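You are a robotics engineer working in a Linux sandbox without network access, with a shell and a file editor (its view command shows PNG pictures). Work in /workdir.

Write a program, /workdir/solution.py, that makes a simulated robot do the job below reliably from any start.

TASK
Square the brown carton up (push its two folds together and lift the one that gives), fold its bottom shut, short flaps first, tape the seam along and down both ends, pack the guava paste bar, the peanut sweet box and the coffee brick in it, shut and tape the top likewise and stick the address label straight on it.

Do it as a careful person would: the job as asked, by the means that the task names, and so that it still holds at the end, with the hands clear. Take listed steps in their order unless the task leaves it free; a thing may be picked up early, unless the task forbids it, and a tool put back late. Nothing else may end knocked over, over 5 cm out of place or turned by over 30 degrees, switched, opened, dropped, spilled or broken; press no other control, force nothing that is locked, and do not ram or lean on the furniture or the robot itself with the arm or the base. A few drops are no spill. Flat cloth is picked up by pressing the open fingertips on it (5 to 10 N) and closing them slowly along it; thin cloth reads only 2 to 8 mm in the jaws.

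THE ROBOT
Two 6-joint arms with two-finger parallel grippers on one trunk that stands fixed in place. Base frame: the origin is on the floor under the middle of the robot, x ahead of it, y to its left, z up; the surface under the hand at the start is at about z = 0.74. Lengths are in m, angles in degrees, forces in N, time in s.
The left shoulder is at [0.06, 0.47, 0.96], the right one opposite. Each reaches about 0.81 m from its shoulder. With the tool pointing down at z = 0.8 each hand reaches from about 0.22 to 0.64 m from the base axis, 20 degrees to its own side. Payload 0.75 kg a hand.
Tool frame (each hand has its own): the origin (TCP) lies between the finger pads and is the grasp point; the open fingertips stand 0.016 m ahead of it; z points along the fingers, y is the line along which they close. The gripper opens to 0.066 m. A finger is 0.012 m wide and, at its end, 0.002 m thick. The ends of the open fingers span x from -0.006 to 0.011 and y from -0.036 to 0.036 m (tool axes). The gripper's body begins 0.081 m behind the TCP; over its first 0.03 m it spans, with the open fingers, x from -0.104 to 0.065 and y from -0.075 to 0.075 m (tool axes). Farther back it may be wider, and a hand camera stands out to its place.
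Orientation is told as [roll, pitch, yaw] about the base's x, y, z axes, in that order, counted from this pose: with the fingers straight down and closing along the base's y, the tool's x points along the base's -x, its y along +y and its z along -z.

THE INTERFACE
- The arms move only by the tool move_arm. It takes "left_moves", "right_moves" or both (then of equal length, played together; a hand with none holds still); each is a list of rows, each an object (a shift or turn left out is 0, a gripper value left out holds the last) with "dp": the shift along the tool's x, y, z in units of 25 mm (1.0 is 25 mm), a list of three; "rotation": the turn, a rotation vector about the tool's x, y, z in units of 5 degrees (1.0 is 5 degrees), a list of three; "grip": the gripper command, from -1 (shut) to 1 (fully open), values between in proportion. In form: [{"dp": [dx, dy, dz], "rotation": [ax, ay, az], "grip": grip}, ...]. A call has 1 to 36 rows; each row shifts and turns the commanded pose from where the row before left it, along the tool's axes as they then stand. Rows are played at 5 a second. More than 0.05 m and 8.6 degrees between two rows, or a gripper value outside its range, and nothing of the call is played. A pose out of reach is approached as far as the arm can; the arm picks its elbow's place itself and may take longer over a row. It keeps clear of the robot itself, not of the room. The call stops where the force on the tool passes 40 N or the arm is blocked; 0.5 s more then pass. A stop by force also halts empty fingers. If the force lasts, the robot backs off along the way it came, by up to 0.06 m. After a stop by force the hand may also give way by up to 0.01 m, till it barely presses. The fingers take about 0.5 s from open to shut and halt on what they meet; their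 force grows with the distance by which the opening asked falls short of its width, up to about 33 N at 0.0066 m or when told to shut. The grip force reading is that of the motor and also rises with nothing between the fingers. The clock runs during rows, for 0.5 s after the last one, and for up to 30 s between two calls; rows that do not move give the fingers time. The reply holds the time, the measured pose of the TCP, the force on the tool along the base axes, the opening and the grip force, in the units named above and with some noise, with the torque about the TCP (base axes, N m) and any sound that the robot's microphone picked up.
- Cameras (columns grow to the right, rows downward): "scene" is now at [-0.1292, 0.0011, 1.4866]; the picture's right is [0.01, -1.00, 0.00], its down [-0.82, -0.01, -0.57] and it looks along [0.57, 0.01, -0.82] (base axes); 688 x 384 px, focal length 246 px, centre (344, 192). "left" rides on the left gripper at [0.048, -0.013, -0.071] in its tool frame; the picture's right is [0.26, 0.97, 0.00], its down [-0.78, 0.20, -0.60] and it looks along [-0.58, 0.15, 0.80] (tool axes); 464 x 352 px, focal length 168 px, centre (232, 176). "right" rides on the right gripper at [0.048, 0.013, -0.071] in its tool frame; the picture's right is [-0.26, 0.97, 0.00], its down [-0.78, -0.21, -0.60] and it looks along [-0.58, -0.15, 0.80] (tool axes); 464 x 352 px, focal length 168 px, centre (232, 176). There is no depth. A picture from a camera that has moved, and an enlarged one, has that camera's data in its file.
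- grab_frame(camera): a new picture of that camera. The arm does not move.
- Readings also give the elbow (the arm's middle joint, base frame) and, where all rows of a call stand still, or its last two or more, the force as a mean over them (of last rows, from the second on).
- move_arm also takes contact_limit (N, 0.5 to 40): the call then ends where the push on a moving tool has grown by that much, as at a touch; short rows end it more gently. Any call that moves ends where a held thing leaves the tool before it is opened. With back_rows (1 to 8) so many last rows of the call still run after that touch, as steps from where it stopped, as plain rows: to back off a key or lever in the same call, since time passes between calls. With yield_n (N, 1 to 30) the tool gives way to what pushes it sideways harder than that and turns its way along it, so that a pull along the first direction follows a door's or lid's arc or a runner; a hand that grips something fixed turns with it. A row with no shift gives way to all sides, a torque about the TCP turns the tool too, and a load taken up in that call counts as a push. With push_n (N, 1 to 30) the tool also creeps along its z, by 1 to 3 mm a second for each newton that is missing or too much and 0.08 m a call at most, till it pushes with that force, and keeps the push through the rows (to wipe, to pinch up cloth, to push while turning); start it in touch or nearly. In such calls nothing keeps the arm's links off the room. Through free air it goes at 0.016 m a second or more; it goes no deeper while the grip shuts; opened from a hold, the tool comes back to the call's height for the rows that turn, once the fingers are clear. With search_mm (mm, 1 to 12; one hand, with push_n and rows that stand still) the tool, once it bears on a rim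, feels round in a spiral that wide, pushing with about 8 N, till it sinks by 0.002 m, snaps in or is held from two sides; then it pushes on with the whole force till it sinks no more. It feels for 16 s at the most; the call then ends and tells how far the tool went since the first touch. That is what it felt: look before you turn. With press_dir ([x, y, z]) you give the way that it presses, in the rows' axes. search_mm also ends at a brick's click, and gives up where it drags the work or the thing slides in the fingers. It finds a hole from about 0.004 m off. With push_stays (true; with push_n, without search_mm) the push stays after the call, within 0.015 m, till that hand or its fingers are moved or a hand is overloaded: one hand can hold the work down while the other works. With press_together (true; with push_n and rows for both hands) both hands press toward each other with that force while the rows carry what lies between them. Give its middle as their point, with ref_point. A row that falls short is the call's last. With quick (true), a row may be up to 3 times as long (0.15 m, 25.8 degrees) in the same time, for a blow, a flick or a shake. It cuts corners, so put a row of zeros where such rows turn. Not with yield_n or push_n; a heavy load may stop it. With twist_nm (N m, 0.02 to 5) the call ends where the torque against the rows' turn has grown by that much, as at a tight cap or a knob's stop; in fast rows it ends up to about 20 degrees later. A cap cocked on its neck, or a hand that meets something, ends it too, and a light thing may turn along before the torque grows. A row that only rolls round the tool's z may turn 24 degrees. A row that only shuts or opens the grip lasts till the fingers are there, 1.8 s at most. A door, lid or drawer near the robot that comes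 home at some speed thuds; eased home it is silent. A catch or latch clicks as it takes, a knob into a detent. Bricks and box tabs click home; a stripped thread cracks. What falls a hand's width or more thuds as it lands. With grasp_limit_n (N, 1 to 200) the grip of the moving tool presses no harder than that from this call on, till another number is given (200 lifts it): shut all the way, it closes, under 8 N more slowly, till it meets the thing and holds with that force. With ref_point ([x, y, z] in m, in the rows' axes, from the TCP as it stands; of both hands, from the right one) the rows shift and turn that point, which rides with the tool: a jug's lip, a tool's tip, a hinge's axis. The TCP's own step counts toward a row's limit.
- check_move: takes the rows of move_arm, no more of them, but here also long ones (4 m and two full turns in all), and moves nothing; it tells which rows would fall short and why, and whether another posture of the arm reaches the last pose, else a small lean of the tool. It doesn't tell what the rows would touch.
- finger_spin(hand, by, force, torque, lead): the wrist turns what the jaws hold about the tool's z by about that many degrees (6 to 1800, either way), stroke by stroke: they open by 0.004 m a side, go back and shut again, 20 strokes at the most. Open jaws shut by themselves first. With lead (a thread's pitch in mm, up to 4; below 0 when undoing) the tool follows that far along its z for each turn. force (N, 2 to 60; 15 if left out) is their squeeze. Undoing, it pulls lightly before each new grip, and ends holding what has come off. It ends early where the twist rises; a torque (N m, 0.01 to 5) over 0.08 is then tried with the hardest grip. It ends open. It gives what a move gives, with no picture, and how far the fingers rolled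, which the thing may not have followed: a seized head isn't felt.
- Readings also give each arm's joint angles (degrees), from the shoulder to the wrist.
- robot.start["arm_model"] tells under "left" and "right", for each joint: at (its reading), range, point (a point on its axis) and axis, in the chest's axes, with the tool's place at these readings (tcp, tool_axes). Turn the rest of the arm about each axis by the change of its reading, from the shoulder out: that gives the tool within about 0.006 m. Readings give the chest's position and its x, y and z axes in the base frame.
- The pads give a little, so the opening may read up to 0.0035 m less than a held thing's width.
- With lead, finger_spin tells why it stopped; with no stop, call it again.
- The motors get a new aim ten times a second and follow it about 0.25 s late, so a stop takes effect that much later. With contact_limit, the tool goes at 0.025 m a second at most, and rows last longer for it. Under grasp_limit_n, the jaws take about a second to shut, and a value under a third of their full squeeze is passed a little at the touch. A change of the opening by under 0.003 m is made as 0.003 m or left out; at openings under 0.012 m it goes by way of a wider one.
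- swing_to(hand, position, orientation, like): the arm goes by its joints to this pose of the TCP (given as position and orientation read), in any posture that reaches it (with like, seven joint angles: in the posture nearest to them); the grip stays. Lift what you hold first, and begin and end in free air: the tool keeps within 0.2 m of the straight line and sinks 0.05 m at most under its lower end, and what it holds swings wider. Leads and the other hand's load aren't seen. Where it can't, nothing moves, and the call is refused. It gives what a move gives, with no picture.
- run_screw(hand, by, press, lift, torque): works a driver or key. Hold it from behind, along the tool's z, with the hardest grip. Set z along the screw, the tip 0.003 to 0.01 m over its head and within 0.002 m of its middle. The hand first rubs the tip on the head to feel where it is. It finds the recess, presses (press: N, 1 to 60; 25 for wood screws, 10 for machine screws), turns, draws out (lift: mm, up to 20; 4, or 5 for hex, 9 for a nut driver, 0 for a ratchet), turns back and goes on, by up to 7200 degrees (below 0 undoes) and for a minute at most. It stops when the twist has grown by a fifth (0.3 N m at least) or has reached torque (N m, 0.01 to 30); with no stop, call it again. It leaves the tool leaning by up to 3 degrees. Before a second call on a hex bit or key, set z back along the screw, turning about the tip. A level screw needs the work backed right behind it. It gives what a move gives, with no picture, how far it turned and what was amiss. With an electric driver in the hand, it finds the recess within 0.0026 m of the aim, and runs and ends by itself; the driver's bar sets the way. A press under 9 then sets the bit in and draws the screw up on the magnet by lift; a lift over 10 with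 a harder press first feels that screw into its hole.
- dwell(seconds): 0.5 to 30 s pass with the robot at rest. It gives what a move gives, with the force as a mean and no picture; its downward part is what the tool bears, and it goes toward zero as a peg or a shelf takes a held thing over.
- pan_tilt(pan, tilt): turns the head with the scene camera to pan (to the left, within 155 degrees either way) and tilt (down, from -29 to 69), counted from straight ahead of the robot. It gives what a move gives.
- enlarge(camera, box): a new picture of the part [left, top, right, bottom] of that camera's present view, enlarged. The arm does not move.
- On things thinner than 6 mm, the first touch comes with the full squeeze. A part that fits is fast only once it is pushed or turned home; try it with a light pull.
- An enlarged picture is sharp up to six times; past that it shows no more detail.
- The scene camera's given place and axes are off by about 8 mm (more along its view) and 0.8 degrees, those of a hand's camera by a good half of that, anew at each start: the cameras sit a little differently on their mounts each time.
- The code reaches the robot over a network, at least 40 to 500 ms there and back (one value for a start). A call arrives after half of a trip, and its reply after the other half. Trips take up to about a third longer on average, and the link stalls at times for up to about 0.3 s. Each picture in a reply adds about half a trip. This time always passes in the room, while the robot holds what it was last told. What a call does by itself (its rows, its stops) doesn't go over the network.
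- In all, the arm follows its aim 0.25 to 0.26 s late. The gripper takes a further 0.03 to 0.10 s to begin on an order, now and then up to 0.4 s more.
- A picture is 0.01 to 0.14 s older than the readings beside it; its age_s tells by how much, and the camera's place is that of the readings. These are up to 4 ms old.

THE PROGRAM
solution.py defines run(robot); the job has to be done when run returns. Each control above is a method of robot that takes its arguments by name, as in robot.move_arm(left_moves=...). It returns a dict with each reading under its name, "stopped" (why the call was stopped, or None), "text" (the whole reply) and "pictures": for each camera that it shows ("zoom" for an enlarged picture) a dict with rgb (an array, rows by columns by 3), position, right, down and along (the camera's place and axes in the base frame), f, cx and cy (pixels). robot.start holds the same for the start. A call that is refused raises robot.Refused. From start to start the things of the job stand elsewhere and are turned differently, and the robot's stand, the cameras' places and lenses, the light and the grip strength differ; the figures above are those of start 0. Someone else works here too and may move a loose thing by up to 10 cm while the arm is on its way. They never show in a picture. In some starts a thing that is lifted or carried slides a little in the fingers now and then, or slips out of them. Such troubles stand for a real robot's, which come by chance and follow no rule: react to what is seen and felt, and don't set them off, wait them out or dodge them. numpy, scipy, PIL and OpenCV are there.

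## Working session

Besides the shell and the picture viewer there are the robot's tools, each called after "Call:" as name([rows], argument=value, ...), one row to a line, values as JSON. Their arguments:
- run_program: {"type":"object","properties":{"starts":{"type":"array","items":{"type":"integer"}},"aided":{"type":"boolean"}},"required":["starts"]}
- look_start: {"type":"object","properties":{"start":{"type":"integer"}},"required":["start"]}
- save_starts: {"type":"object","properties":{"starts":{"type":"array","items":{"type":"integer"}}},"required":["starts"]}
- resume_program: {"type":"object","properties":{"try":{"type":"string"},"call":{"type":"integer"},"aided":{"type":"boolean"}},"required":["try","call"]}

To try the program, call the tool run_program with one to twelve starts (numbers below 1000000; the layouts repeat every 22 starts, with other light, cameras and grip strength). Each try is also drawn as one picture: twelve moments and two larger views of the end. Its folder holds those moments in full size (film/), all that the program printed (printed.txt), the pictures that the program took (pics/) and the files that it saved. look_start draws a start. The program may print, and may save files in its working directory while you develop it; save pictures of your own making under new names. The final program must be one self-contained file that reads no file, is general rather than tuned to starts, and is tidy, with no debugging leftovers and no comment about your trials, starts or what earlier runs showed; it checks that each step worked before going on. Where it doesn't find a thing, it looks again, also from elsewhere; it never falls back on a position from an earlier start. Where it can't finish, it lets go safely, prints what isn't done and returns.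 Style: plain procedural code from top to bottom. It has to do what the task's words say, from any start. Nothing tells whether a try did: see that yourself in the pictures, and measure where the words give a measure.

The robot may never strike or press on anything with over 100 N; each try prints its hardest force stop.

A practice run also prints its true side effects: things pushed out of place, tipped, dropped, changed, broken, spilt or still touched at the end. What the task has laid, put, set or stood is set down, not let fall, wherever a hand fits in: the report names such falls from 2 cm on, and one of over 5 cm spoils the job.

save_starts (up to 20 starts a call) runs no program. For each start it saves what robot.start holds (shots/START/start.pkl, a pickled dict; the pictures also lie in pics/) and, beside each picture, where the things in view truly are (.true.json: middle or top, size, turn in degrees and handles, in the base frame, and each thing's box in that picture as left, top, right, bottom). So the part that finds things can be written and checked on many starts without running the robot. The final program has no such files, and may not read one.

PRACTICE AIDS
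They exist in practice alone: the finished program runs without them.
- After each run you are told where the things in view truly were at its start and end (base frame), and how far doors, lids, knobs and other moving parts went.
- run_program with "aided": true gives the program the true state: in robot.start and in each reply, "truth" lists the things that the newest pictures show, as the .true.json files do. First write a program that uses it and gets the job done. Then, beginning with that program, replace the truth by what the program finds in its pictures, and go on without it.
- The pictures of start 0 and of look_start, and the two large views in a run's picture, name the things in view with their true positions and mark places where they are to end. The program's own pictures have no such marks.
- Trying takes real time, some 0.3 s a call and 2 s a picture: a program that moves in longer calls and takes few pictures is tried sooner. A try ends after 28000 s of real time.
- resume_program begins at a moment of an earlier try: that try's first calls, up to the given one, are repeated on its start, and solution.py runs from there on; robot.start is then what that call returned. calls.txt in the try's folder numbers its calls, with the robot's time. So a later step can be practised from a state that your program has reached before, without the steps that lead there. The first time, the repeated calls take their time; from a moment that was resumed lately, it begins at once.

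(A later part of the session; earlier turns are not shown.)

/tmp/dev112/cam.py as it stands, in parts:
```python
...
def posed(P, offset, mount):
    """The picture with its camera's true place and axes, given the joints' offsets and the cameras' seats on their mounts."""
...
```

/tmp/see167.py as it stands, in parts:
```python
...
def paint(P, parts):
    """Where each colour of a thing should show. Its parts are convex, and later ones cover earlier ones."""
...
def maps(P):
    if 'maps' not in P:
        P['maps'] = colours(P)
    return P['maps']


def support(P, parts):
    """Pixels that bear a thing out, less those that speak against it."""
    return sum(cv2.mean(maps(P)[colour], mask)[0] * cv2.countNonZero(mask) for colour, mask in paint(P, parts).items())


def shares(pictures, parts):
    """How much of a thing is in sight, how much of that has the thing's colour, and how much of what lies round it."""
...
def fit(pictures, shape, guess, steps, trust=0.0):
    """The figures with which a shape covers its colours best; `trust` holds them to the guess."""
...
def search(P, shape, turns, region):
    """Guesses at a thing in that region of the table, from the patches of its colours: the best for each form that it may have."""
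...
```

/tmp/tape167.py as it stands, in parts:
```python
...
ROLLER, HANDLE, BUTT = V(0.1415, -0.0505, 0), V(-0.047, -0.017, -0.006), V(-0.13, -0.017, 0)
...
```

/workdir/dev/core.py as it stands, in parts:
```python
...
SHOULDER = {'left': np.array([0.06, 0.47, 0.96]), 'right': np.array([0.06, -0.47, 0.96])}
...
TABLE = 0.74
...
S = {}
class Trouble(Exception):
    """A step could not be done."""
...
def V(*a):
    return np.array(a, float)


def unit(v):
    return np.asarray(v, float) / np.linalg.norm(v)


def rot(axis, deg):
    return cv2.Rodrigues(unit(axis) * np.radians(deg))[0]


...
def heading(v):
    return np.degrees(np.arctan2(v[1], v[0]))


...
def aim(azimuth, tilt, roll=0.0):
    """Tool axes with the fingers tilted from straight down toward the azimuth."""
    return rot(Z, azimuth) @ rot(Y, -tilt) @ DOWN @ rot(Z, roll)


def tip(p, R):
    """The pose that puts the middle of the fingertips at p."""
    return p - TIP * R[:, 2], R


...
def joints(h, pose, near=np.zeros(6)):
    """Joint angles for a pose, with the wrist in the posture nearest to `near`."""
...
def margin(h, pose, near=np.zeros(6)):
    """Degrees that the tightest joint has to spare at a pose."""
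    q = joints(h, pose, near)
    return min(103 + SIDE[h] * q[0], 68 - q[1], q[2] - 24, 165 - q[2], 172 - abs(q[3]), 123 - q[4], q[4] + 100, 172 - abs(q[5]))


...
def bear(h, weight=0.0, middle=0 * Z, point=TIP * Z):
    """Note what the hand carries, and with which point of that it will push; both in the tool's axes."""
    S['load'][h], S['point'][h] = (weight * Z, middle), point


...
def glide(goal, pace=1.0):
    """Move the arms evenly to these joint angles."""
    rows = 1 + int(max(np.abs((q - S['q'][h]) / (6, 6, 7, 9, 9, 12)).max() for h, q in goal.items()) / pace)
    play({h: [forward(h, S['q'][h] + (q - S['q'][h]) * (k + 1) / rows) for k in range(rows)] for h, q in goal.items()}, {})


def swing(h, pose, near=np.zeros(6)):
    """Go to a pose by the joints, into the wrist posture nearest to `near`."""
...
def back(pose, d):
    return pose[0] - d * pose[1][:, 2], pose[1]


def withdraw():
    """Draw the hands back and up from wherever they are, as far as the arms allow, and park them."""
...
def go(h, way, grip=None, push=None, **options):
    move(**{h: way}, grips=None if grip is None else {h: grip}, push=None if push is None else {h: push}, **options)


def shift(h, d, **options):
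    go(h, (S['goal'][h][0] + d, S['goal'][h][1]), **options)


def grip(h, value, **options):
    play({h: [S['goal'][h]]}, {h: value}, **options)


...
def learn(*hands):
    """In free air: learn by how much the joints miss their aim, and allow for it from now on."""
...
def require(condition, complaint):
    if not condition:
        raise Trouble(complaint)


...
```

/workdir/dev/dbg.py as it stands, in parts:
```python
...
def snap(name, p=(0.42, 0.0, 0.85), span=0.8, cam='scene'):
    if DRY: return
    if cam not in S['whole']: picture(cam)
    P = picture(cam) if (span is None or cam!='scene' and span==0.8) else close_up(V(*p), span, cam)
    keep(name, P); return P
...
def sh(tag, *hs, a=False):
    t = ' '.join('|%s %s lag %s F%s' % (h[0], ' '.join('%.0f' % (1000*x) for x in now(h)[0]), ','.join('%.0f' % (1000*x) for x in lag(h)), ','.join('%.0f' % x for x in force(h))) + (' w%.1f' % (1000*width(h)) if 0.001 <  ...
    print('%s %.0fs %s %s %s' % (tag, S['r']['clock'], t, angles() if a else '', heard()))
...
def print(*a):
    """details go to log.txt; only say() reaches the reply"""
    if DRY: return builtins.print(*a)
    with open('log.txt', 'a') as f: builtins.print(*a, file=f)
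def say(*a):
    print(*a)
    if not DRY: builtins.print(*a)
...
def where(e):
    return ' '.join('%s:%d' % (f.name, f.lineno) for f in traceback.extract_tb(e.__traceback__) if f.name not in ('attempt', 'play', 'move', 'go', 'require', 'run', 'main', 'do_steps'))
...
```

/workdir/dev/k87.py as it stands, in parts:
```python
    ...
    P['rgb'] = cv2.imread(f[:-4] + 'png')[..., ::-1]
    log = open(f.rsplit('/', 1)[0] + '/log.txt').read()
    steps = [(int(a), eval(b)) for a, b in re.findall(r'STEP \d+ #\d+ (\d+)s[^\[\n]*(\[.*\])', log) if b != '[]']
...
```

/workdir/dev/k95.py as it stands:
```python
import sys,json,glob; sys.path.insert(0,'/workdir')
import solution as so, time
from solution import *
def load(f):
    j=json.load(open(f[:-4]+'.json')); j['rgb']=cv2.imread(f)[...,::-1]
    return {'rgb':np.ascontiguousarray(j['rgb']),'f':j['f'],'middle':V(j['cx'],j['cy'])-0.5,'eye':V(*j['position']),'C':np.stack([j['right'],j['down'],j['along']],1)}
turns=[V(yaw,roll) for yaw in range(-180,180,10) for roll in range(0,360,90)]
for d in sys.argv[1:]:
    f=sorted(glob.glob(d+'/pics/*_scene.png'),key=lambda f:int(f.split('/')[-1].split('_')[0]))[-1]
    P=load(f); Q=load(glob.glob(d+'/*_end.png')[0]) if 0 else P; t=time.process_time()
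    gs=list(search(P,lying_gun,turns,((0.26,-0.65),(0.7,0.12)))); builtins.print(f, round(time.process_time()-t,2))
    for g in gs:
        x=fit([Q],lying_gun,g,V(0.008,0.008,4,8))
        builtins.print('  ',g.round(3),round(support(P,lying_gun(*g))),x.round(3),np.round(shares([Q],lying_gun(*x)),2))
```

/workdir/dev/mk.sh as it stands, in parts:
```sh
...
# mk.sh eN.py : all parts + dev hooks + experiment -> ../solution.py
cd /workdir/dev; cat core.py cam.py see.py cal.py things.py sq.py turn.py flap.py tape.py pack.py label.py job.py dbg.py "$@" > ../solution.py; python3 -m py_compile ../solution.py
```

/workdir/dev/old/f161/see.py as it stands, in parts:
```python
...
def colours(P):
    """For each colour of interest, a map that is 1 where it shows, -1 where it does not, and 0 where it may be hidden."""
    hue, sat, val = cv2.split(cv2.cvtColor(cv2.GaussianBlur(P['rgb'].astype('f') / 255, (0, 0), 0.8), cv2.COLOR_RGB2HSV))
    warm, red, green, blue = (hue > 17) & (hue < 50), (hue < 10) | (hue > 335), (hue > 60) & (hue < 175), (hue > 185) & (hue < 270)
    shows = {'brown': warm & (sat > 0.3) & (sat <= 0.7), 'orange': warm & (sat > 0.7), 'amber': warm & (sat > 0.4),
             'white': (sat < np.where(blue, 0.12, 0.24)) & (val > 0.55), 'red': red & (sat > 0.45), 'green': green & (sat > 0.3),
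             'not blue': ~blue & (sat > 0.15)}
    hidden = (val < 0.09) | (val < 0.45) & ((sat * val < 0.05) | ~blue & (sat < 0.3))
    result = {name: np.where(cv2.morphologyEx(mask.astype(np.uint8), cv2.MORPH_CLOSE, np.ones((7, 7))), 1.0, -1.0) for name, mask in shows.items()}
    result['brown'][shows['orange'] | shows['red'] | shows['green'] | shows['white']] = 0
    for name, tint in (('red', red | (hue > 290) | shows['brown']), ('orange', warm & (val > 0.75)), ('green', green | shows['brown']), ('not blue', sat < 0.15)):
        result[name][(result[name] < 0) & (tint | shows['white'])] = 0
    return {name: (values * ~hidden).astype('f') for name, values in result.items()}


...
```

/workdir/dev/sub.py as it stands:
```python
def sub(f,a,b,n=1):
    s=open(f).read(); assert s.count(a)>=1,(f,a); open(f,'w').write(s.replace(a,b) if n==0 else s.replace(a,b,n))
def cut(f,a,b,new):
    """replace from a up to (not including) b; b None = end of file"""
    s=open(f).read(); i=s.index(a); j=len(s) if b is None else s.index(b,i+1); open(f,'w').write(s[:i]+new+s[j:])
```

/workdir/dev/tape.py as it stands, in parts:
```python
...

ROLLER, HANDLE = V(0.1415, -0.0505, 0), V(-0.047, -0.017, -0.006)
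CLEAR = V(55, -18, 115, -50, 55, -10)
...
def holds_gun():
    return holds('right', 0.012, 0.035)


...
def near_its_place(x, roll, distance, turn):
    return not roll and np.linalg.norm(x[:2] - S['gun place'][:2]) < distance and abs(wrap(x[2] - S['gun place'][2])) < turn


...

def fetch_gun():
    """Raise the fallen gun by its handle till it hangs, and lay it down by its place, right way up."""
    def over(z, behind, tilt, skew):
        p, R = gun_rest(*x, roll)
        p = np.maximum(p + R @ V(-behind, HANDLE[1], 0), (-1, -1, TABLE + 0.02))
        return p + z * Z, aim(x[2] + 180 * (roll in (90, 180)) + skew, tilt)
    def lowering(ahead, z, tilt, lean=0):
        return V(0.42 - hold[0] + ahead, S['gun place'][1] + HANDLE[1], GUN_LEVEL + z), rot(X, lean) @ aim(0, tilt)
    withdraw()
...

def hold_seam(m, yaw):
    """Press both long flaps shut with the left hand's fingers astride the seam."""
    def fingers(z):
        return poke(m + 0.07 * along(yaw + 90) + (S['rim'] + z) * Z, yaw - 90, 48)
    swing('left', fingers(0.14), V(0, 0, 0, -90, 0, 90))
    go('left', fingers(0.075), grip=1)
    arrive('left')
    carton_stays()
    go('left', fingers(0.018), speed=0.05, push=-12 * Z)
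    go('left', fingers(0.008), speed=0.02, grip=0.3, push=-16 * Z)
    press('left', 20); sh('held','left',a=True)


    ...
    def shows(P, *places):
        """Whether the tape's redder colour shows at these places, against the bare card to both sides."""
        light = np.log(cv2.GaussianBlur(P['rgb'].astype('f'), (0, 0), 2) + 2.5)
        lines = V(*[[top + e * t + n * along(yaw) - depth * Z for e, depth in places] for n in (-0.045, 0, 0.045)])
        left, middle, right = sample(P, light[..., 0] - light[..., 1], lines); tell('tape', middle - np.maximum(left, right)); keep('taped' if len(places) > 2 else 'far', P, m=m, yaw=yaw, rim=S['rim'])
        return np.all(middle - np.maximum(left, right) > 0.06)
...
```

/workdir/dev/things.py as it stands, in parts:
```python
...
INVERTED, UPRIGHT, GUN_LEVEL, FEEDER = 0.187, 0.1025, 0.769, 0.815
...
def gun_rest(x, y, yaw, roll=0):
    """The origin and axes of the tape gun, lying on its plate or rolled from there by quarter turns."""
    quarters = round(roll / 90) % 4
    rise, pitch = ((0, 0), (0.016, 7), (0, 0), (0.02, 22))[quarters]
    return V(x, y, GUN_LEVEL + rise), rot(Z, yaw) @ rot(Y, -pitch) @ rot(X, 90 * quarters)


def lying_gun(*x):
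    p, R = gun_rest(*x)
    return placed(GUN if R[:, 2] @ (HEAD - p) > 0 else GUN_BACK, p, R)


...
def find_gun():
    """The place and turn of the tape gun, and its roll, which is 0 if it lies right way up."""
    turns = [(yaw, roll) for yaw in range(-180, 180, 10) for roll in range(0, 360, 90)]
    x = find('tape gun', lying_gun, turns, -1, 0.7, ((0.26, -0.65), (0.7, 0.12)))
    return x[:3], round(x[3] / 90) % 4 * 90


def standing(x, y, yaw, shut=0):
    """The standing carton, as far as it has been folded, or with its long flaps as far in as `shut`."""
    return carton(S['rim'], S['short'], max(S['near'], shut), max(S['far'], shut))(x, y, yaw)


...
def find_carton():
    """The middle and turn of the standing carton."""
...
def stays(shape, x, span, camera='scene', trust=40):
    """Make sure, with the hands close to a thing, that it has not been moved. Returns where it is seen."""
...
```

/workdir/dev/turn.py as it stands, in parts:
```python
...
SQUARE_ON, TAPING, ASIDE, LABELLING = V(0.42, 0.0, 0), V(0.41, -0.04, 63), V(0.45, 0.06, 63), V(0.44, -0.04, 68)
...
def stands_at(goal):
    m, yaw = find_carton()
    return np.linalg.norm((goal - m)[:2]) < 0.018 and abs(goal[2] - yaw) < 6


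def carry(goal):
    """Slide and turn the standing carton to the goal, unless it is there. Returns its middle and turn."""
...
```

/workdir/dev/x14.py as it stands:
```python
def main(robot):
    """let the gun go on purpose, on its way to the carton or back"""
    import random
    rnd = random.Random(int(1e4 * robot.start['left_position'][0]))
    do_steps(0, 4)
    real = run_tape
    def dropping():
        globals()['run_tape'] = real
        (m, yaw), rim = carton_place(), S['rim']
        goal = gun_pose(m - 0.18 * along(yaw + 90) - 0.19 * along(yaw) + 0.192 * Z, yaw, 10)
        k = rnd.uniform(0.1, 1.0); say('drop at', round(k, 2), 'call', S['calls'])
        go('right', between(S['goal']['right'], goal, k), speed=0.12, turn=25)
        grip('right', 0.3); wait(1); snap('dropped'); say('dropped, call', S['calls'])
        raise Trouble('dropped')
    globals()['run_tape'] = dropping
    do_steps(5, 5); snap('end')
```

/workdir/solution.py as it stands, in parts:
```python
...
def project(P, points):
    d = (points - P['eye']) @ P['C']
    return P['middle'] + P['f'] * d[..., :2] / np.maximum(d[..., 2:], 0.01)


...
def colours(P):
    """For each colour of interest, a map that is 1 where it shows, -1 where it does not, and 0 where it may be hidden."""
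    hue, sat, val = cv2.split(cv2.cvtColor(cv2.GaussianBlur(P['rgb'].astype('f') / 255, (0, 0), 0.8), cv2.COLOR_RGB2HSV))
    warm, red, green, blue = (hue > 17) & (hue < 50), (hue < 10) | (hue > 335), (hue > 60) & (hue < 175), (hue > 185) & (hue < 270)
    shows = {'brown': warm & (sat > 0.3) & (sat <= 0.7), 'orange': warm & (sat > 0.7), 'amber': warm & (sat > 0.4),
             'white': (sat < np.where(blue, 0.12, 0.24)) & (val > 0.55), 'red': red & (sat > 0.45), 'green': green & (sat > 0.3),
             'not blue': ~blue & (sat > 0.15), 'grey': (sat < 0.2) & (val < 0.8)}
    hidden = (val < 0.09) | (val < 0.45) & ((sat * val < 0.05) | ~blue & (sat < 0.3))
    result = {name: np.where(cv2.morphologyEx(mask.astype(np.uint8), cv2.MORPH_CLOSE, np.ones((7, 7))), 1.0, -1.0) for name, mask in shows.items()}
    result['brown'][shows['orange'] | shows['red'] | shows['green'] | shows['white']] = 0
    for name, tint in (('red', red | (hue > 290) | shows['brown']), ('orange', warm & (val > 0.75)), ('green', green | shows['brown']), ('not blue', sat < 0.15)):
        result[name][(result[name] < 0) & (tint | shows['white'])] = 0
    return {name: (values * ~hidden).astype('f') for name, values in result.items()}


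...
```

View /tmp/m.png

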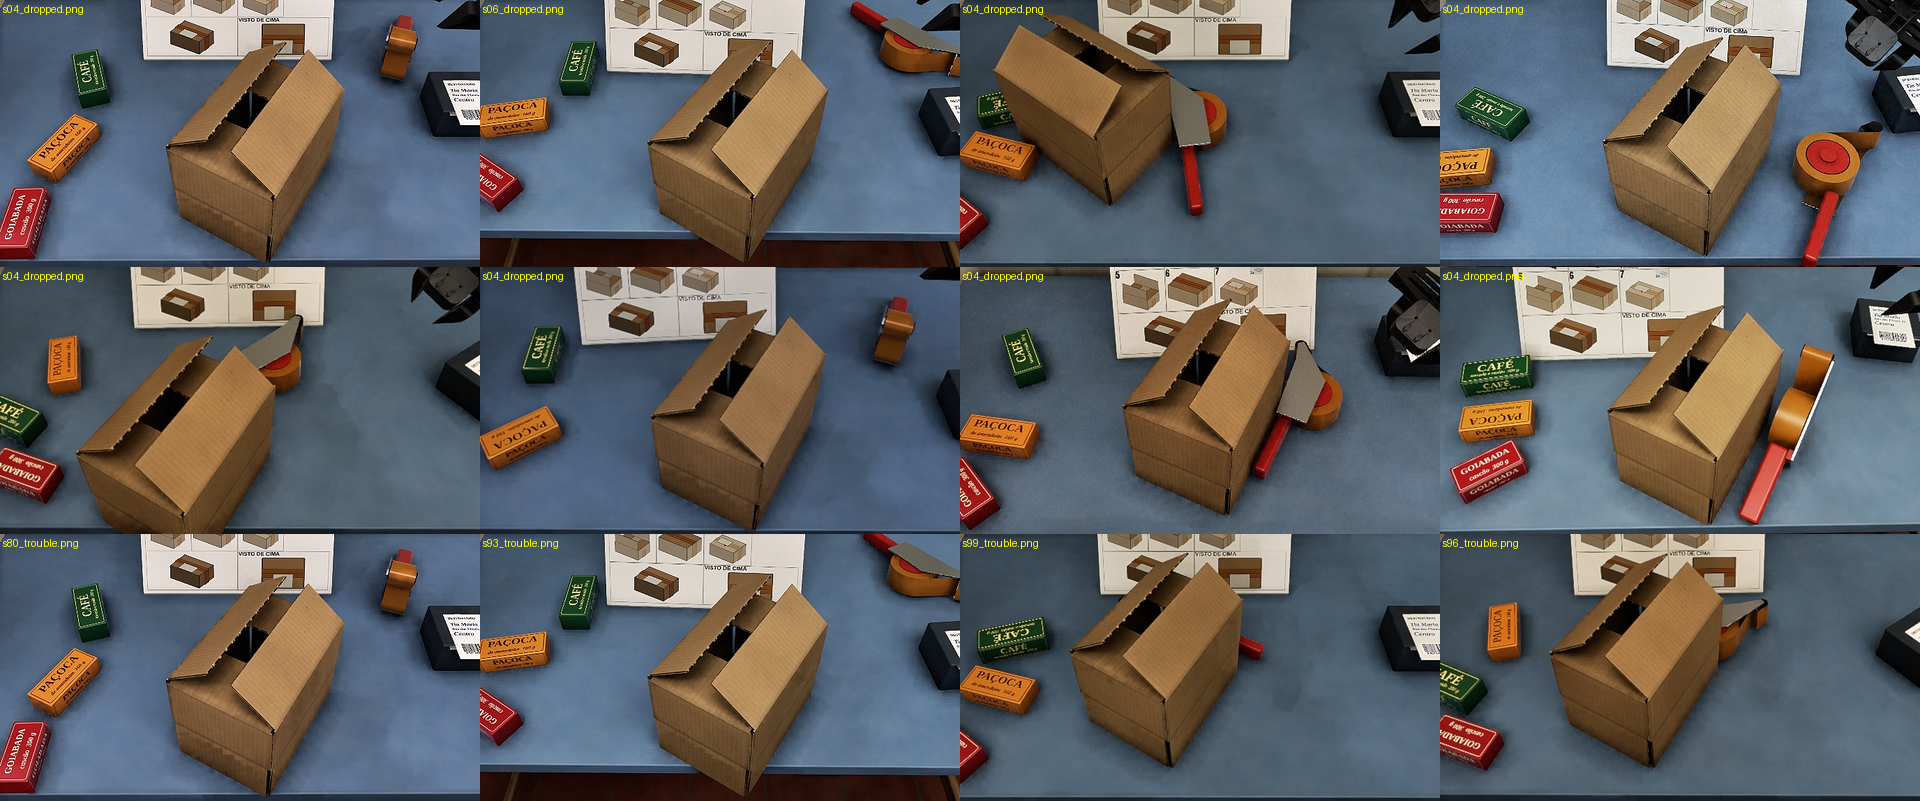

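```bash
cd /workdir/dev; for s in 10 11; do grep -A12 "dropped, call" ../runs/168_start$s/log.txt | grep "seen\|fetch" | cut -c1-150; echo; done; grep -A60 "dropped, call" ../runs/168_start4/log.txt | grep -B9 "^fetch" | cut -c1-120; grep -n "def slide_flat" -A22 sq.py
cat > k98.py <<'E'
"""finder on the first head picture after each deliberate drop"""
import sys; dirs=sys.argv[1:]; sys.argv=sys.argv[:1]
exec(open('k95.py').read())
import re
for d in dirs:
    log=open(d+'/log.txt').read(); call=int(re.search(r'dropped, call (\d+)',log).group(1))
    j=json.load(open(glob.glob(d+'/*dropped.json')[0])); clock=j['r']['clock']
    carton_x=[int(v) for v in re.findall(r'seen brown5 \w+ \[\s*(-?\d+)\s+(-?\d+)\s+(-?\d+)',log[log.index('dropped, call'):])[0]]
    fs=sorted(glob.glob(d+'/pics/*_scene.png'),key=lambda f:int(f.split('/')[-1].split('_')[0]))
    f=[f for f in fs if int(f.split('/')[-1].split('_')[0])>call+30][0]
    P=load(f); P['told']=('scene',None,P['eye'],P['C']); P=posed(P,None,{'scene':V(*j['cal'][1]['scene'])})
    S.update(rim=INVERTED,short=90,near=52,far=52)
    maps(P)['orange'][cv2.dilate(paint(P, standing(*V(*carton_x)*(.001,.001,1)))['brown'], np.ones((13, 13))) > 0] = 0
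    builtins.print(f)
    for g in search(P,lying_gun,turns,((0.3,-0.58),(0.8,0.12))):
        x=fit([P],lying_gun,g,V(0.008,0.008,4,8))
        builtins.print('  ',g.round(2),round(support(P,lying_gun(*g))),'->',x.round(2),round(support(P,lying_gun(*x))),np.round(shares([P],lying_gun(*x)),2))
E
python3 k98.py ../runs/168_start{0,3,9,10,11} ../runs/167_start{4,6}
```

```text
   seen brown5 scene [420 -19  65] moved [ 9 21  3] vis 0.89 col 1.00 spilt 0.23
   seen red3 scene [ 476 -159  -24  101] moved [-2 -5 -4 11] vis 0.85 col 0.39 spilt 0.00
   seen red3 scene [ 462 -182  -55    7] moved [ 3 -2 -5  7] vis 0.83 col 0.47 spilt 0.08
   seen red4 scene [ 495 -153  -17  271] moved [8 5 3 1] vis 0.84 col 0.36 spilt 0.06
   seen red4 scene [ 466 -179  -26  174] moved [-4 11  4 -6] vis 0.94 col 0.46 spilt 0.06
   seen red3 scene [ 478 -155  -21   96] moved [ 2 -1 -1  6] vis 0.86 col 0.38 spilt 0.01
   seen red3 scene [ 476 -139  -22   28] moved [ 4 13  8 28] vis 0.74 col 0.32 spilt 0.02
   seen red4 scene [ 496 -155  -17  275] moved [11  3  3  5] vis 0.85 col 0.36 spilt 0.06
   seen red4 scene [ 466 -179  -26  173] moved [-2 10  4 -7] vis 0.94 col 0.46 spilt 0.06
   seen red4 right [ 187 -129 -126  198] moved [-113   62    4   18] vis 0.00 col 0.00 spilt 0.00

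   seen brown5 scene [403 -30  61] moved [0 0 0] vis 0.93 col 0.99 spilt 0.08
   seen red4 scene [ 405 -183  -30  247] moved [ -9  24  10 -23] vis 0.89 col 0.96 spilt 0.12
   seen red4 scene [ 405 -184  -30  250] moved [0 0 0 3] vis 0.88 col 0.97 spilt 0.12
fetch [  0.4049  -0.1836 -29.7064] 270
   seen brown5 scene [403 -30  61] moved [0 0 0] vis 0.93 col 0.99 spilt 0.07
   seen stays brown5 scene [403 -30  61] moved [0 0 0] vis 0.94 col 0.99 spilt 0.08
TROUBLE #210 334s a move was cut short (stopped in row 3 (right hand): the force on the tool passed its limit at 40 N (the readings are from after the
   seen brown5 scene [411 -19  65] moved [ 7 11  4] vis 0.94 col 0.99 spilt 0.03

   seen brown5 scene [515 190  12  91] moved [ 19 -18  -3   1] vis 0.84 col 0.97 spilt 0.53
   seen brown5 left [492 127  44  25] moved [40  1 30 25] vis 0.80 col 0.96 spilt 0.27
   seen brown5 left [493 127  44  31] moved [ 0 -1  0  5] vis 0.80 col 0.96 spilt 0.29
   seen brown5 left [495 135  49  80] moved [42  9 34 28] vis 0.80 col 0.96 spilt 0.27
   seen brown5 left [495 136  49  80] moved [0 1 0 0] vis 0.80 col 0.96 spilt 0.28
   seen red4 scene [486  11   8 195] moved [-6 -5 -2 15] vis 0.53 col 0.75 spilt 0.04
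   seen red3 scene [478  24   5 285] moved [ 5 -7 -5 15] vis 0.38 col 0.87 spilt 0.06
   seen red3 scene [479  17   1  92] moved [-2  2  1  2] vis 0.44 col 0.78 spilt 0.13
   seen red3 scene [480  17   2  96] moved [1 1 0 4] vis 0.43 col 0.79 spilt 0.13
fetch [0.4799 0.0174 1.6055] 90
37:def slide_flat(start, goal):
38-    """Slide the flat carton with the fingertips on it."""
39-    def hands(x, z):
40-        return {h: poke(V(*x[:2], TABLE + z) + v * along(x[2] + 90), -SIDE[h] * 50, 20) for h, v in zip(HANDS, (0.08, -0.23))}
41-    down = {'push_n': 5, 'press_dir': list(aim(0, 20).T @ -Z)}
42-    for h in HANDS:
43-        swing(h, hands(start, 0.15)[h])
44-    move(**hands(start, 0.06), grips=both(-1))
45-    stays(tube, start, 0.9, trust=400)
46-    move(**hands(start, 0.024), speed=0.04, hold=1)
47-    learn(*HANDS)
48-    move(**hands(start, 0.022), hold=10, **down); sh('onflat',*HANDS,a=True)
49-    drag = {h: 2 * unit(hands(goal, 0)[h][0] - hands(start, 0)[h][0]) for h in HANDS}
50-    move(**hands(start + 0.15 * (goal - start), 0.022), speed=0.03, push=drag, **down)
51-    move(**hands(goal, 0.022), speed=0.04, hold=2, **down); sh('slid',*HANDS,a=True)
52-    move(**hands(goal, 0.058), speed=0.05, push=both(0 * Z))
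53-    withdraw()
54-
55-
56-def stop_pose(c, yaw, tilt, out=0.0, up=0.0):
57-    """The left hand's shut fingers against the left fold of the lying carton."""
58-    u = along(yaw)
59-    return tip(c + (0.124 + out) * along(yaw + 90) + (0.002 + up) * Z, frame(rot(u, -tilt) @ -Z, u))
../runs/168_start0/pics/232_scene.png
   [  0.73  -0.35 160.   270.  ] 111 -> [  0.74  -0.35 158.98 265.05] 162 [0.87 0.75 0.02]
   [  0.31  -0.04 -20.     0.  ] 28 -> [  0.31  -0.04 -19.81   0.84] 28 [0.05 0.71 0.16]
   [  0.31  -0.04 -10.    90.  ] 27 -> [ 0.31 -0.04 -8.27 92.67] 31 [0.08 0.7  0.18]
   [  0.75  -0.36 170.   180.  ] -384 -> [  0.76  -0.36 174.09 167.84] -337 [0.88 0.24 0.04]
../runs/168_start3/pics/213_scene.png
   [   0.77   -0.4  -140.    180.  ] 407 -> [   0.78   -0.4  -137.6   174.06] 541 [0.94 0.82 0.03]
   [   0.78   -0.39 -160.      0.  ] 138 -> [   0.78   -0.39 -159.91    1.27] 144 [0.9  0.61 0.03]
   [   0.76   -0.38 -160.    270.  ] 54 -> [   0.77   -0.38 -159.52  270.9 ] 104 [0.95 0.58 0.05]
   [   0.79   -0.37 -170.     90.  ] -101 -> [   0.76   -0.36 -179.47  119.72] -11 [0.86 0.49 0.04]
../runs/168_start9/pics/249_scene.png
   [  0.68  -0.37 160.   270.  ] 162 -> [  0.69  -0.37 156.94 276.89] 221 [0.87 0.75 0.  ]
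   [  0.67  -0.37 150.    90.  ] 39 -> [  0.67  -0.37 154.15  86.72] 74 [0.83 0.58 0.  ]
   [ 0.3  -0.09  0.    0.  ] -155 -> [  0.24  -0.02 -30.8   62.63] 48 [0.03 0.9  0.12]
   [  0.71  -0.39 170.   180.  ] -562 -> [  0.73  -0.39 173.67 157.3 ] -491 [0.9  0.22 0.02]
../runs/168_start10/pics/250_scene.png
   [  0.48  -0.15 -20.    90.  ] 184 -> [  0.48  -0.15 -20.49  93.28] 190 [0.34 0.88 0.09]
   [  0.46  -0.18 -50.     0.  ] 177 -> [  0.46  -0.18 -50.66  -3.34] 201 [0.47 0.72 0.  ]
   [  0.49  -0.16 -20.   270.  ] 159 -> [  0.49  -0.16 -18.22 271.04] 166 [0.4  0.79 0.07]
   [  0.47  -0.19 -30.   180.  ] -198 -> [  0.47  -0.18 -25.55 167.97] -4 [0.94 0.5  0.03]
../runs/168_start11/pics/233_scene.png
   [  0.41  -0.21 -40.   270.  ] 359 -> [  0.41  -0.2  -35.04 261.83] 489 [0.68 0.87 0.18]
   [  0.42  -0.19 -30.    90.  ] 325 -> [  0.4   -0.18 -31.46 112.32] 377 [0.53 0.86 0.05]
   [  0.39  -0.23 -50.   180.  ] 250 -> [  0.39  -0.24 -50.56 187.69] 306 [0.94 0.62 0.08]
   [  0.42  -0.17 -30.     0.  ] 157 -> [  0.41  -0.16 -30.35   2.84] 230 [0.37 0.78 0.08]
../runs/167_start4/pics/233_scene.png
   [  0.43  -0.19  40.   270.  ] 1096 -> [  0.43  -0.19  42.65 269.77] 1153 [0.98 0.92 0.04]
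   [ 0.44 -0.19 30.    0.  ] 376 -> [ 0.43 -0.18 31.48  2.75] 450 [0.95 0.66 0.05]
   [ 0.44 -0.17 50.   90.  ] 248 -> [  0.43  -0.18  49.03 110.81] 381 [0.9  0.63 0.05]
   [  0.47  -0.23  20.   180.  ] -243 -> [  0.48  -0.23  18.98 183.9 ] -197 [0.98 0.43 0.09]
../runs/167_start6/pics/284_scene.png
   [  0.48   0.04  60.   180.  ] 512 -> [  0.47   0.03  63.64 192.01] 737 [0.85 0.72 0.03]
   [  0.42   0.04  80.   270.  ] 311 -> [  0.44   0.06  77.7  286.72] 411 [0.32 0.85 0.04]
   [ 0.47  0.03 40.    0.  ] 297 -> [ 0.47  0.03 43.37  0.25] 375 [0.42 0.76 0.  ]
   [ 0.49  0.03 50.   90.  ] 168 -> [  0.48   0.02  50.18 106.96] 228 [0.79 0.58 0.06]
```

```bash
cd /workdir/dev; cat > k99.py <<'E'
import sys,json,glob; sys.path.insert(0,'/workdir')
from solution import *
import solution as so
def load(f):
    j=json.load(open(f[:-4]+'.json')); return {'rgb':np.ascontiguousarray(cv2.imread(f)[...,::-1]),'f':j['f'],'middle':V(*j['middle']),'eye':V(*j['eye']),'C':V(*j['C'])}
G={'167_start0':(0.583,-0.329,165,180),'167_start3':(0.598,-0.345,174,180),'167_start5':(0.55,-0.385,174,180),'167_start6':(0.47,0.03,63,180),'167_start4':(0.43,-0.19,42,270),
'168_start0':(0.74,-0.35,159,270),'168_start3':(0.78,-0.4,-138,180),'168_start4':(0.486,0.011,8,180),'168_start8':(0.572,-0.03,-53,180),'168_start9':(0.69,-0.37,157,270),'168_start10':(0.466,-0.179,-26,180),'168_start11':(0.405,-0.184,-30,270)}
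ims=[]
for d,g in G.items():
    P=load(glob.glob('../runs/%s/*dropped.png'%d)[0]); x=fit([P],lying_gun,V(*g),V(0.004,0.004,2,1)); parts=lying_gun(*x)
    hsv=cv2.cvtColor(cv2.GaussianBlur(P['rgb'].astype('f')/255,(0,0),0.8),cv2.COLOR_RGB2HSV); im=P['rgb'].copy(); out=[]
    for c,m in paint(P,parts).items():
        v=maps(P)[c][m>0]; out.append('%s +%.2f -%.2f hsv %s'%(c,(v>0).mean(),(v<0).mean(),np.median(hsv[m>0],0).round(2)))
        cv2.drawContours(im,cv2.findContours(m,cv2.RETR_LIST,cv2.CHAIN_APPROX_NONE)[0],-1,(0,255,0),1)
    builtins.print(d,np.round(shares([P],parts),2),*out)
    c=project(P,V(*x[:2],0.77)).astype(int); im=np.pad(im,((150,150),(150,150),(0,0))); ims.append(im[c[1]:c[1]+300,c[0]:c[0]+300])
cv2.imwrite('/tmp/m.png',np.vstack([np.hstack(ims[:6]),np.hstack(ims[6:])])[...,::-1])
E
python3 k99.py
```

```text
167_start0 [0.81 0.91 0.03] grey +0.63 -0.08 hsv [35.13  0.14  0.46] orange +0.96 -0.03 hsv [25.58  0.87  0.35] red +0.70 -0.13 hsv [3.76 0.85 0.5 ]
167_start3 [0.5  0.87 0.04] grey +0.01 -0.06 hsv [45.22  0.13  0.42] orange +0.95 -0.04 hsv [27.41  0.85  0.41] red +0.69 -0.12 hsv [4.15 0.83 0.51]
167_start5 [0.94 0.91 0.04] grey +0.84 -0.06 hsv [36.47  0.12  0.51] orange +0.94 -0.04 hsv [26.3   0.84  0.39] red +0.71 -0.23 hsv [4.78 0.82 0.52]
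167_start6 [0.97 0.74 0.02] grey +0.60 -0.39 hsv [50.42  0.07  0.54] orange +0.71 -0.24 hsv [27.6   0.8   0.39] red +0.95 -0.01 hsv [3.11 0.81 0.64]
167_start4 [1.   0.97 0.05] orange +0.95 -0.05 hsv [26.01  0.88  0.41] red +0.99 -0.01 hsv [3.4  0.87 0.5 ]
168_start0 [0.95 0.91 0.  ] grey +0.19 -0.17 hsv [222.53   0.1    0.33] orange +0.95 -0.04 hsv [26.51  0.84  0.39] red +0.59 -0.26 hsv [4.27 0.72 0.56]
168_start3 [0.68 0.85 0.04] grey +0.06 -0.17 hsv [46.77  0.14  0.41] orange +0.98 -0.01 hsv [27.56  0.87  0.43] red +0.81 -0.13 hsv [2.91 0.85 0.46]
168_start4 [0.53 0.74 0.03] grey +0.02 -0.19 hsv [41.2   0.2   0.42] orange +0.74 -0.13 hsv [26.52  0.86  0.46] red +0.98 -0.02 hsv [3.9  0.89 0.57]
168_start8 [0.56 0.45 0.03] grey +0.03 -0.46 hsv [38.4   0.25  0.45] orange +0.69 -0.31 hsv [26.48  0.89  0.52] red +0.18 -0.04 hsv [31.08  0.59  0.65]
168_start9 [0.94 0.9  0.  ] grey +0.23 -0.34 hsv [221.66   0.14   0.27] orange +0.93 -0.05 hsv [26.35  0.85  0.33] red +0.59 -0.24 hsv [9.8  0.72 0.44]
168_start10 [0.92 0.47 0.06] grey +0.01 -0.86 hsv [34.8   0.24  0.48] orange +0.85 -0.10 hsv [25.35  0.87  0.47] red +0.98 -0.01 hsv [3.48 0.91 0.49]
168_start11 [0.89 0.96 0.11] grey +0.92 -0.07 hsv [102.88   0.04   0.86] orange +0.75 -0.06 hsv [30.29  0.85  0.73] red +0.98 -0.01 hsv [6.31 0.61 0.86]
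```

View /tmp/m.png

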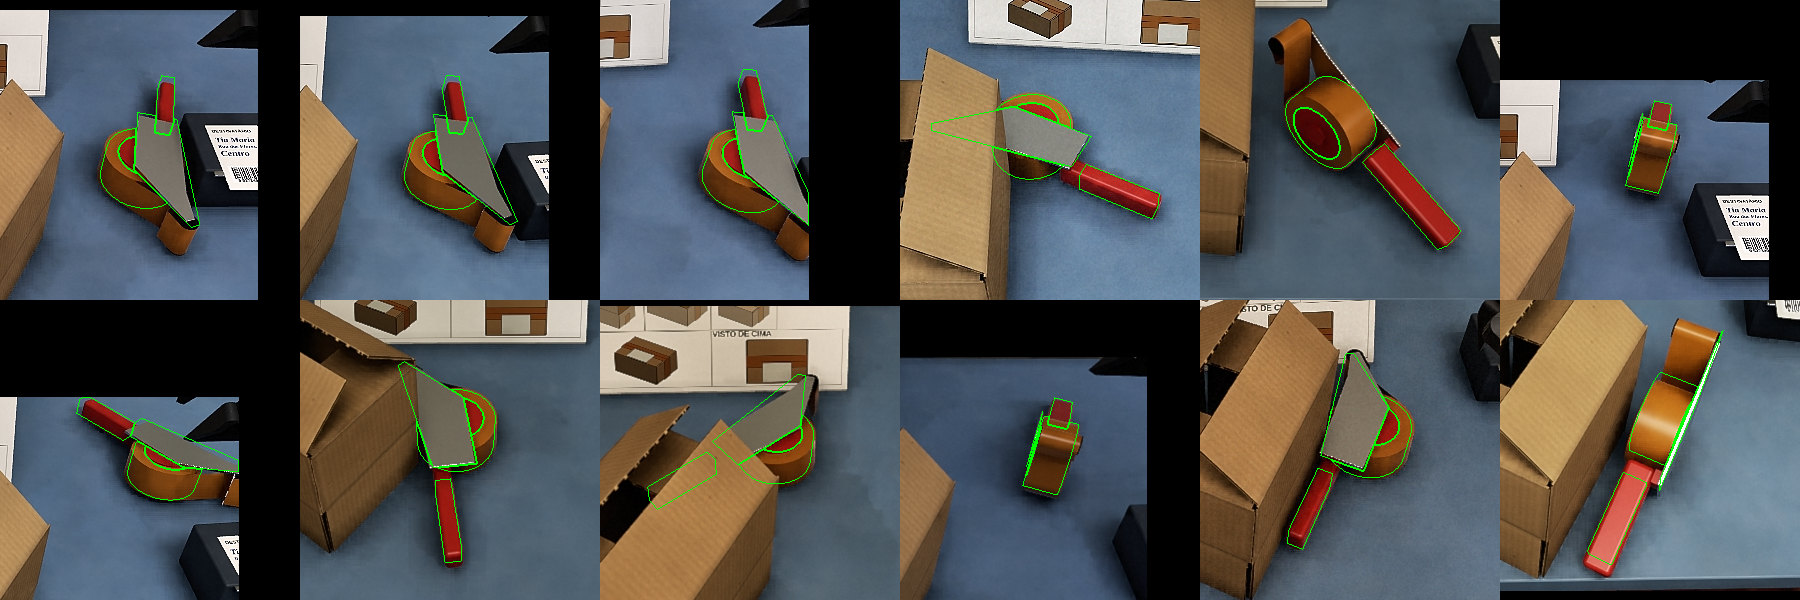

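```bash
cd /workdir/dev
python3 - <<'E'
from sub import *
sub('see.py',"'grey': (sat < 0.2) & (val < 0.8)}","'grey': (sat < np.where(blue, 0.15, 0.3)) & (val > 0.33) & (val < 0.8)}")
sub('see.py',"('not blue', sat < 0.15)):","('not blue', sat < 0.15),\n                       ('grey', shows['brown'])):")
sub('see.py',"return {name: (values * ~hidden).astype('f') for name, values in result.items()}","return {name: (values * (~hidden | shows[name] & (name == 'grey'))).astype('f') for name, values in result.items()}")
sub('things.py',"((0.26, -0.65), (0.7, 0.12))","((0.3, -0.58), (0.82, 0.12))")
cut('tape.py','def fetch_gun(','def hold_seam(','''def drag_gun(p, goal):
    """Press the shut fingertips on the fallen gun, at the point p of its top, and draw it into the clear."""
    azimuth = np.clip(heading(p - goal), -10, 90)
    R = aim(azimuth, 30)
    down = {'push_n': 9, 'press_dir': list(R.T @ -Z)}
    swing('right', back(tip(p + 0.05 * Z, R), 0.06))
    go('right', tip(p + 0.015 * Z, R), grip=-1, speed=0.06, hold=1)
    learn('right')
    go('right', tip(p + 0.015 * Z, R), hold=15, **down); sh('ongun','right'); snap('ongun')
    go('right', [tip(V(x, goal[1], p[2] + 0.015), R) for x in (p[0], goal[0])], speed=0.05, hold=2, **down); sh('dragged','right'); snap('dragged')
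    withdraw()


def clear_gun():
    """Bring the fallen gun near its place, with room round its handle. Returns how it then lies."""
    goal = V(0.48, S['gun place'][1], 0)
    for _ in range(4):
        (m, yaw), (x, roll) = find_carton(), find_gun(); say('fetch', x, roll)
        p, R = gun_rest(*x, roll)
        if near_its_place(x, roll, 0.08, 40):
            break
        if np.linalg.norm((p - goal)[:2] * (1, 1.5)) > 0.11:
            drag_gun(p + R @ V(0.025, 0, 0) + (0.055 if roll % 180 else 0.028) * Z, goal)
        elif np.all(np.abs((p - 0.125 * R[:, 0] - m) @ rot(Z, yaw))[:2] < (0.2, 0.235)) and not stands_at(ASIDE):
            carry(ASIDE)
        else:
            break
    else:
        raise Trouble('the tape gun cannot be got at')
    return x, roll


def fetch_gun():
    """Raise the fallen gun by the end of its handle till it hangs, and lay it down by its place, right way up."""
    def over(z, tilt, skew):
        p, R = gun_rest(*x, roll)
        p = np.maximum(p + R @ BUTT, (-1, -1, TABLE + 0.02))
        return p + z * Z, aim(x[2] + 180 * (roll in (90, 180)) + skew, tilt)
    def lowering(ahead, z, tilt, lean=0):
        return V(0.295 + ahead, S['gun place'][1] + BUTT[1], GUN_LEVEL + z), rot(X, lean) @ aim(0, tilt)
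    withdraw()
    x, roll = clear_gun()
    if near_its_place(x, roll, 0.08, 40):
        return
    hold = max([(tilt, skew) for skew in (0, -12, 12) for tilt in (0, -10, 10, -20, 20)],
               key=lambda a: min(1, *(margin('right', over(z, *a)) for z in (0, 0.12)))); say('hold', hold, over(0, *hold)[0], joints('right', over(0, *hold)).round())
    swing('right', over(0.12, *hold))
    go('right', over(0.045, *hold), grip=0.8, hold=1)
    learn('right')
    x = stays(lambda *y: lying_gun(*y, roll), x, 0.6, 'right')
    go('right', over(0, *hold), speed=0.06)
    grip('right', -1, grasp_limit_n=200); sh('gripped','right'); snap('gripped')
    try:
        require(holds_gun(), 'the tape gun is not between the fingers')
        bear('right', 4.5)
        p, R = over(0.32, 0, hold[1])
        out = (p - SHOULDER['right']) * (1, 1, 0)
        go('right', [over(0.12, *hold), (p - max(np.linalg.norm(out) - 0.45, 0) * unit(out), R)], speed=0.08); sh('hanging','right'); snap('hanging')
        glide({'right': joints('right', lowering(0.2, 0.32, 0))}, pace=0.5)
        go('right', lowering(0.24, 0.3, 55), turn=25); sh('tilted','right'); snap('tilted')
        require(holds_gun(), 'the tape gun has slipped out of the fingers')
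        go('right', [lowering(*w) for w in ((0.14, 0.25, 45), (0.06, 0.18, 30), (0.015, 0.09, 12), (0, 0.012, 0))], speed=0.05)
        if roll % 180:  # it comes down on its edge, and has to be leant over toward its plate
            go('right', lowering(0, 0.015, 0, 42), turn=20); sh('down','right'); snap('down')
        else:
            go('right', lowering(0, 0.012, 0), push_n=4, hold=6); sh('down','right'); snap('down')
    except Trouble:
        if holds_gun():
            shift('right', (GUN_LEVEL - S['goal']['right'][0][2]) * Z, contact_limit=15)
        raise
    finally:
        bear('right')
        grip('right', 0.6)
    withdraw()
    require(near_its_place(*find_gun(), 0.2, 40), 'the tape gun does not lie right way up')


''')
sub('tape.py',"ROLLER, HANDLE = V(0.1415, -0.0505, 0), V(-0.047, -0.017, -0.006)","ROLLER, HANDLE, BUTT = V(0.1415, -0.0505, 0), V(-0.047, -0.017, -0.006), V(-0.125, -0.017, 0)")
E
grep -n "def stands_at" -A8 turn.py; grep -n "ASIDE" turn.py; ./mk.sh x14.py; python3 k99.py | cut -c1-60; python3 k98.py ../runs/168_start{0,3,9,10,11} ../runs/167_start{4,6} | grep -A2 png; grep -n "poor_red4\|stays_red" -l ../runs/168_start10/*.json | head -0; grep -B3 -A3 "notblue" ../runs/168_start1[01]/log.txt | cut -c1-150 | head -40
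```

```text
61:def stands_at(goal):
62-    m, yaw = find_carton()
63-    return np.linalg.norm((goal - m)[:2]) < 0.018 and abs(goal[2] - yaw) < 6
64-
65-
66-def carry(goal):
67-    """Slide and turn the standing carton to the goal, unless it is there. Returns its middle and turn."""
68-    def spare(diagonal):
69-        return min(margin(h, pose) for d in (0, 0.1) for h, pose in drawn_back(cage(start, diagonal, 0.01), d).items())
5:SQUARE_ON, TAPING, ASIDE, LABELLING = V(0.42, 0.0, 0), V(0.41, -0.04, 63), V(0.45, 0.06, 63), V(0.44, -0.04, 68)
167_start0 [0.9  0.94 0.04] grey +0.82 -0.05 hsv [35.16  0.1
167_start3 [0.89 0.93 0.05] grey +0.81 -0.05 hsv [45.2   0.1
167_start5 [0.95 0.91 0.04] grey +0.87 -0.05 hsv [36.44  0.1
167_start6 [0.79 0.93 0.02] grey +0.61 -0.01 hsv [49.88  0.0
167_start4 [1.   0.97 0.05] orange +0.95 -0.05 hsv [26.01  0
168_start0 [0.95 0.91 0.  ] grey +0.51 -0.24 hsv [221.15   0
168_start3 [0.97 0.89 0.04] grey +0.78 -0.17 hsv [46.71  0.1
168_start4 [0.88 0.95 0.03] grey +0.81 -0.02 hsv [41.19  0.2
168_start8 [0.68 0.83 0.1 ] grey +0.71 -0.03 hsv [38.29  0.2
168_start9 [0.94 0.89 0.  ] grey +0.22 -0.44 hsv [220.84   0
168_start10 [0.94 0.96 0.07] grey +0.90 -0.02 hsv [34.79  0.
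168_start11 [0.89 0.96 0.1 ] grey +0.94 -0.05 hsv [54.25  0.
../runs/168_start0/pics/232_scene.png
   [  0.73  -0.35 160.   270.  ] 129 -> [  0.74  -0.35 158.8  269.77] 167 [0.85 0.76 0.02]
   [  0.31  -0.04 -20.     0.  ] 28 -> [  0.31  -0.04 -19.81   0.84] 28 [0.05 0.71 0.16]
--
../runs/168_start3/pics/213_scene.png
   [   0.77   -0.4  -140.    180.  ] 493 -> [   0.77   -0.4  -140.43  179.27] 560 [0.9  0.85 0.03]
   [   0.78   -0.39 -160.      0.  ] 138 -> [   0.78   -0.39 -159.91    1.27] 144 [0.9  0.61 0.03]
--
../runs/168_start9/pics/249_scene.png
   [  0.68  -0.37 160.   270.  ] 196 -> [  0.69  -0.37 159.38 278.  ] 226 [0.85 0.74 0.01]
   [  0.67  -0.37 150.    90.  ] 56 -> [  0.67  -0.37 150.95  92.03] 81 [0.79 0.59 0.01]
--
../runs/168_start10/pics/250_scene.png
   [  0.48  -0.17 -20.   180.  ] 518 -> [  0.47  -0.18 -24.12 198.71] 744 [0.88 0.91 0.04]
   [  0.49  -0.16 -20.   270.  ] 214 -> [  0.49  -0.16 -20.02 268.78] 238 [0.42 0.89 0.13]
--
../runs/168_start11/pics/233_scene.png
   [  0.42  -0.19 -30.   270.  ] 417 -> [  0.43  -0.2  -30.25 278.15] 447 [0.66 0.87 0.05]
   [  0.42  -0.19 -30.    90.  ] 325 -> [  0.4   -0.18 -31.46 112.32] 377 [0.53 0.86 0.05]
--
../runs/167_start4/pics/233_scene.png
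   [  0.43  -0.19  40.   270.  ] 1096 -> [  0.43  -0.19  42.65 269.77] 1153 [0.98 0.92 0.04]
   [ 0.44 -0.19 30.    0.  ] 376 -> [ 0.43 -0.18 31.48  2.75] 450 [0.95 0.66 0.05]
--
../runs/167_start6/pics/284_scene.png
   [  0.48   0.04  60.   180.  ] 962 -> [  0.47   0.04  63.42 189.98] 1183 [0.66 0.95 0.03]
   [ 0.49  0.03 50.   90.  ] 376 -> [ 0.48  0.03 53.34 94.09] 429 [0.62 0.69 0.09]
../runs/168_start10/log.txt-aside [  0.4616  -0.1899 -48.6752] 0
../runs/168_start10/log.txt-hold (0.125, 0, 0) [ 0.3662 -0.1073  0.769 ] [50. 40. 88.  0. 52. 99.]
../runs/168_start10/log.txt-   seen stays red3 right [ 468 -187  -48] moved [6 3 0] vis 0.65 col 0.46 spilt 0.19
../runs/168_start10/log.txt:   seen stays notblue3 right [ 461 -187  -48] moved [-1  3  0] vis 0.72 col 0.92 spilt 0.24
../runs/168_start10/log.txt-gripped 459s |r 365 -106 769 lag 0,1,0 F3,2,6 w23.5  
../runs/168_start10/log.txt-hanging 465s |r 348 -128 1090 lag 1,3,-1 F-6,-7,-10 w21.7  
../runs/168_start10/log.txt-tilted 472s |r 537 -295 1064 lag -2,3,5 F10,5,-3 w21.7  
--
../runs/168_start10/log.txt-fetch [ 0.4194 -0.2985 -4.2908] 270
../runs/168_start10/log.txt-hold (0.125, 0, 0) [ 0.2974 -0.2894  0.76  ] [ 37.  19. 132.   0.  28.  42.]
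../runs/168_start10/log.txt-   seen stays red3 right [ 423 -292   -1] moved [4 6 4] vis 0.58 col 0.71 spilt 0.06
../runs/168_start10/log.txt:   seen stays notblue3 right [ 423 -285    3] moved [ 4 13  7] vis 0.63 col 0.81 spilt 0.19
../runs/168_start10/log.txt-TROUBLE #376 516s something was moved while the hand was on its way | tape:1438 fetch_gun:1293 stays:760
../runs/168_start10/log.txt-at 516s |l 388 528 1099 lag -2,-1,-0 F0,0,-0 |r 296 -289 805 lag 1,0,0 F0,-0,4 w59.7  
../runs/168_start10/log.txt-   seen brown5 scene [451  52  66] moved [1 0 0] vis 0.90 col 1.00 spilt 0.23
--
../runs/168_start11/log.txt-fetch [  0.5357  -0.2248 162.8116] 270
../runs/168_start11/log.txt-hold (0.125, -20, 0) [ 0.6525 -0.2609  0.76  ] [  24.   62.   48.  -16.   56. -132.]
../runs/168_start11/log.txt-   seen stays red3 right [ 487 -203  162] moved [-49  22  -1] vis 0.72 col 0.00 spilt 0.00
../runs/168_start11/log.txt:   seen stays notblue3 right [ 485 -202  161] moved [-51  22  -2] vis 0.72 col 0.00 spilt 0.00
../runs/168_start11/log.txt-TROUBLE #226 351s something was moved while the hand was on its way | tape:1438 fetch_gun:1293 stays:760
../runs/168_start11/log.txt-at 351s |l 386 527 1101 lag -0,-0,-3 F1,-0,-2 |r 653 -260 805 lag -0,-1,0 F2,1,2 w59.7  
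../runs/168_start11/log.txt-   seen brown5 scene [411 -19  65] moved [0 0 0] vis 0.93 col 0.99 spilt 0.03
```

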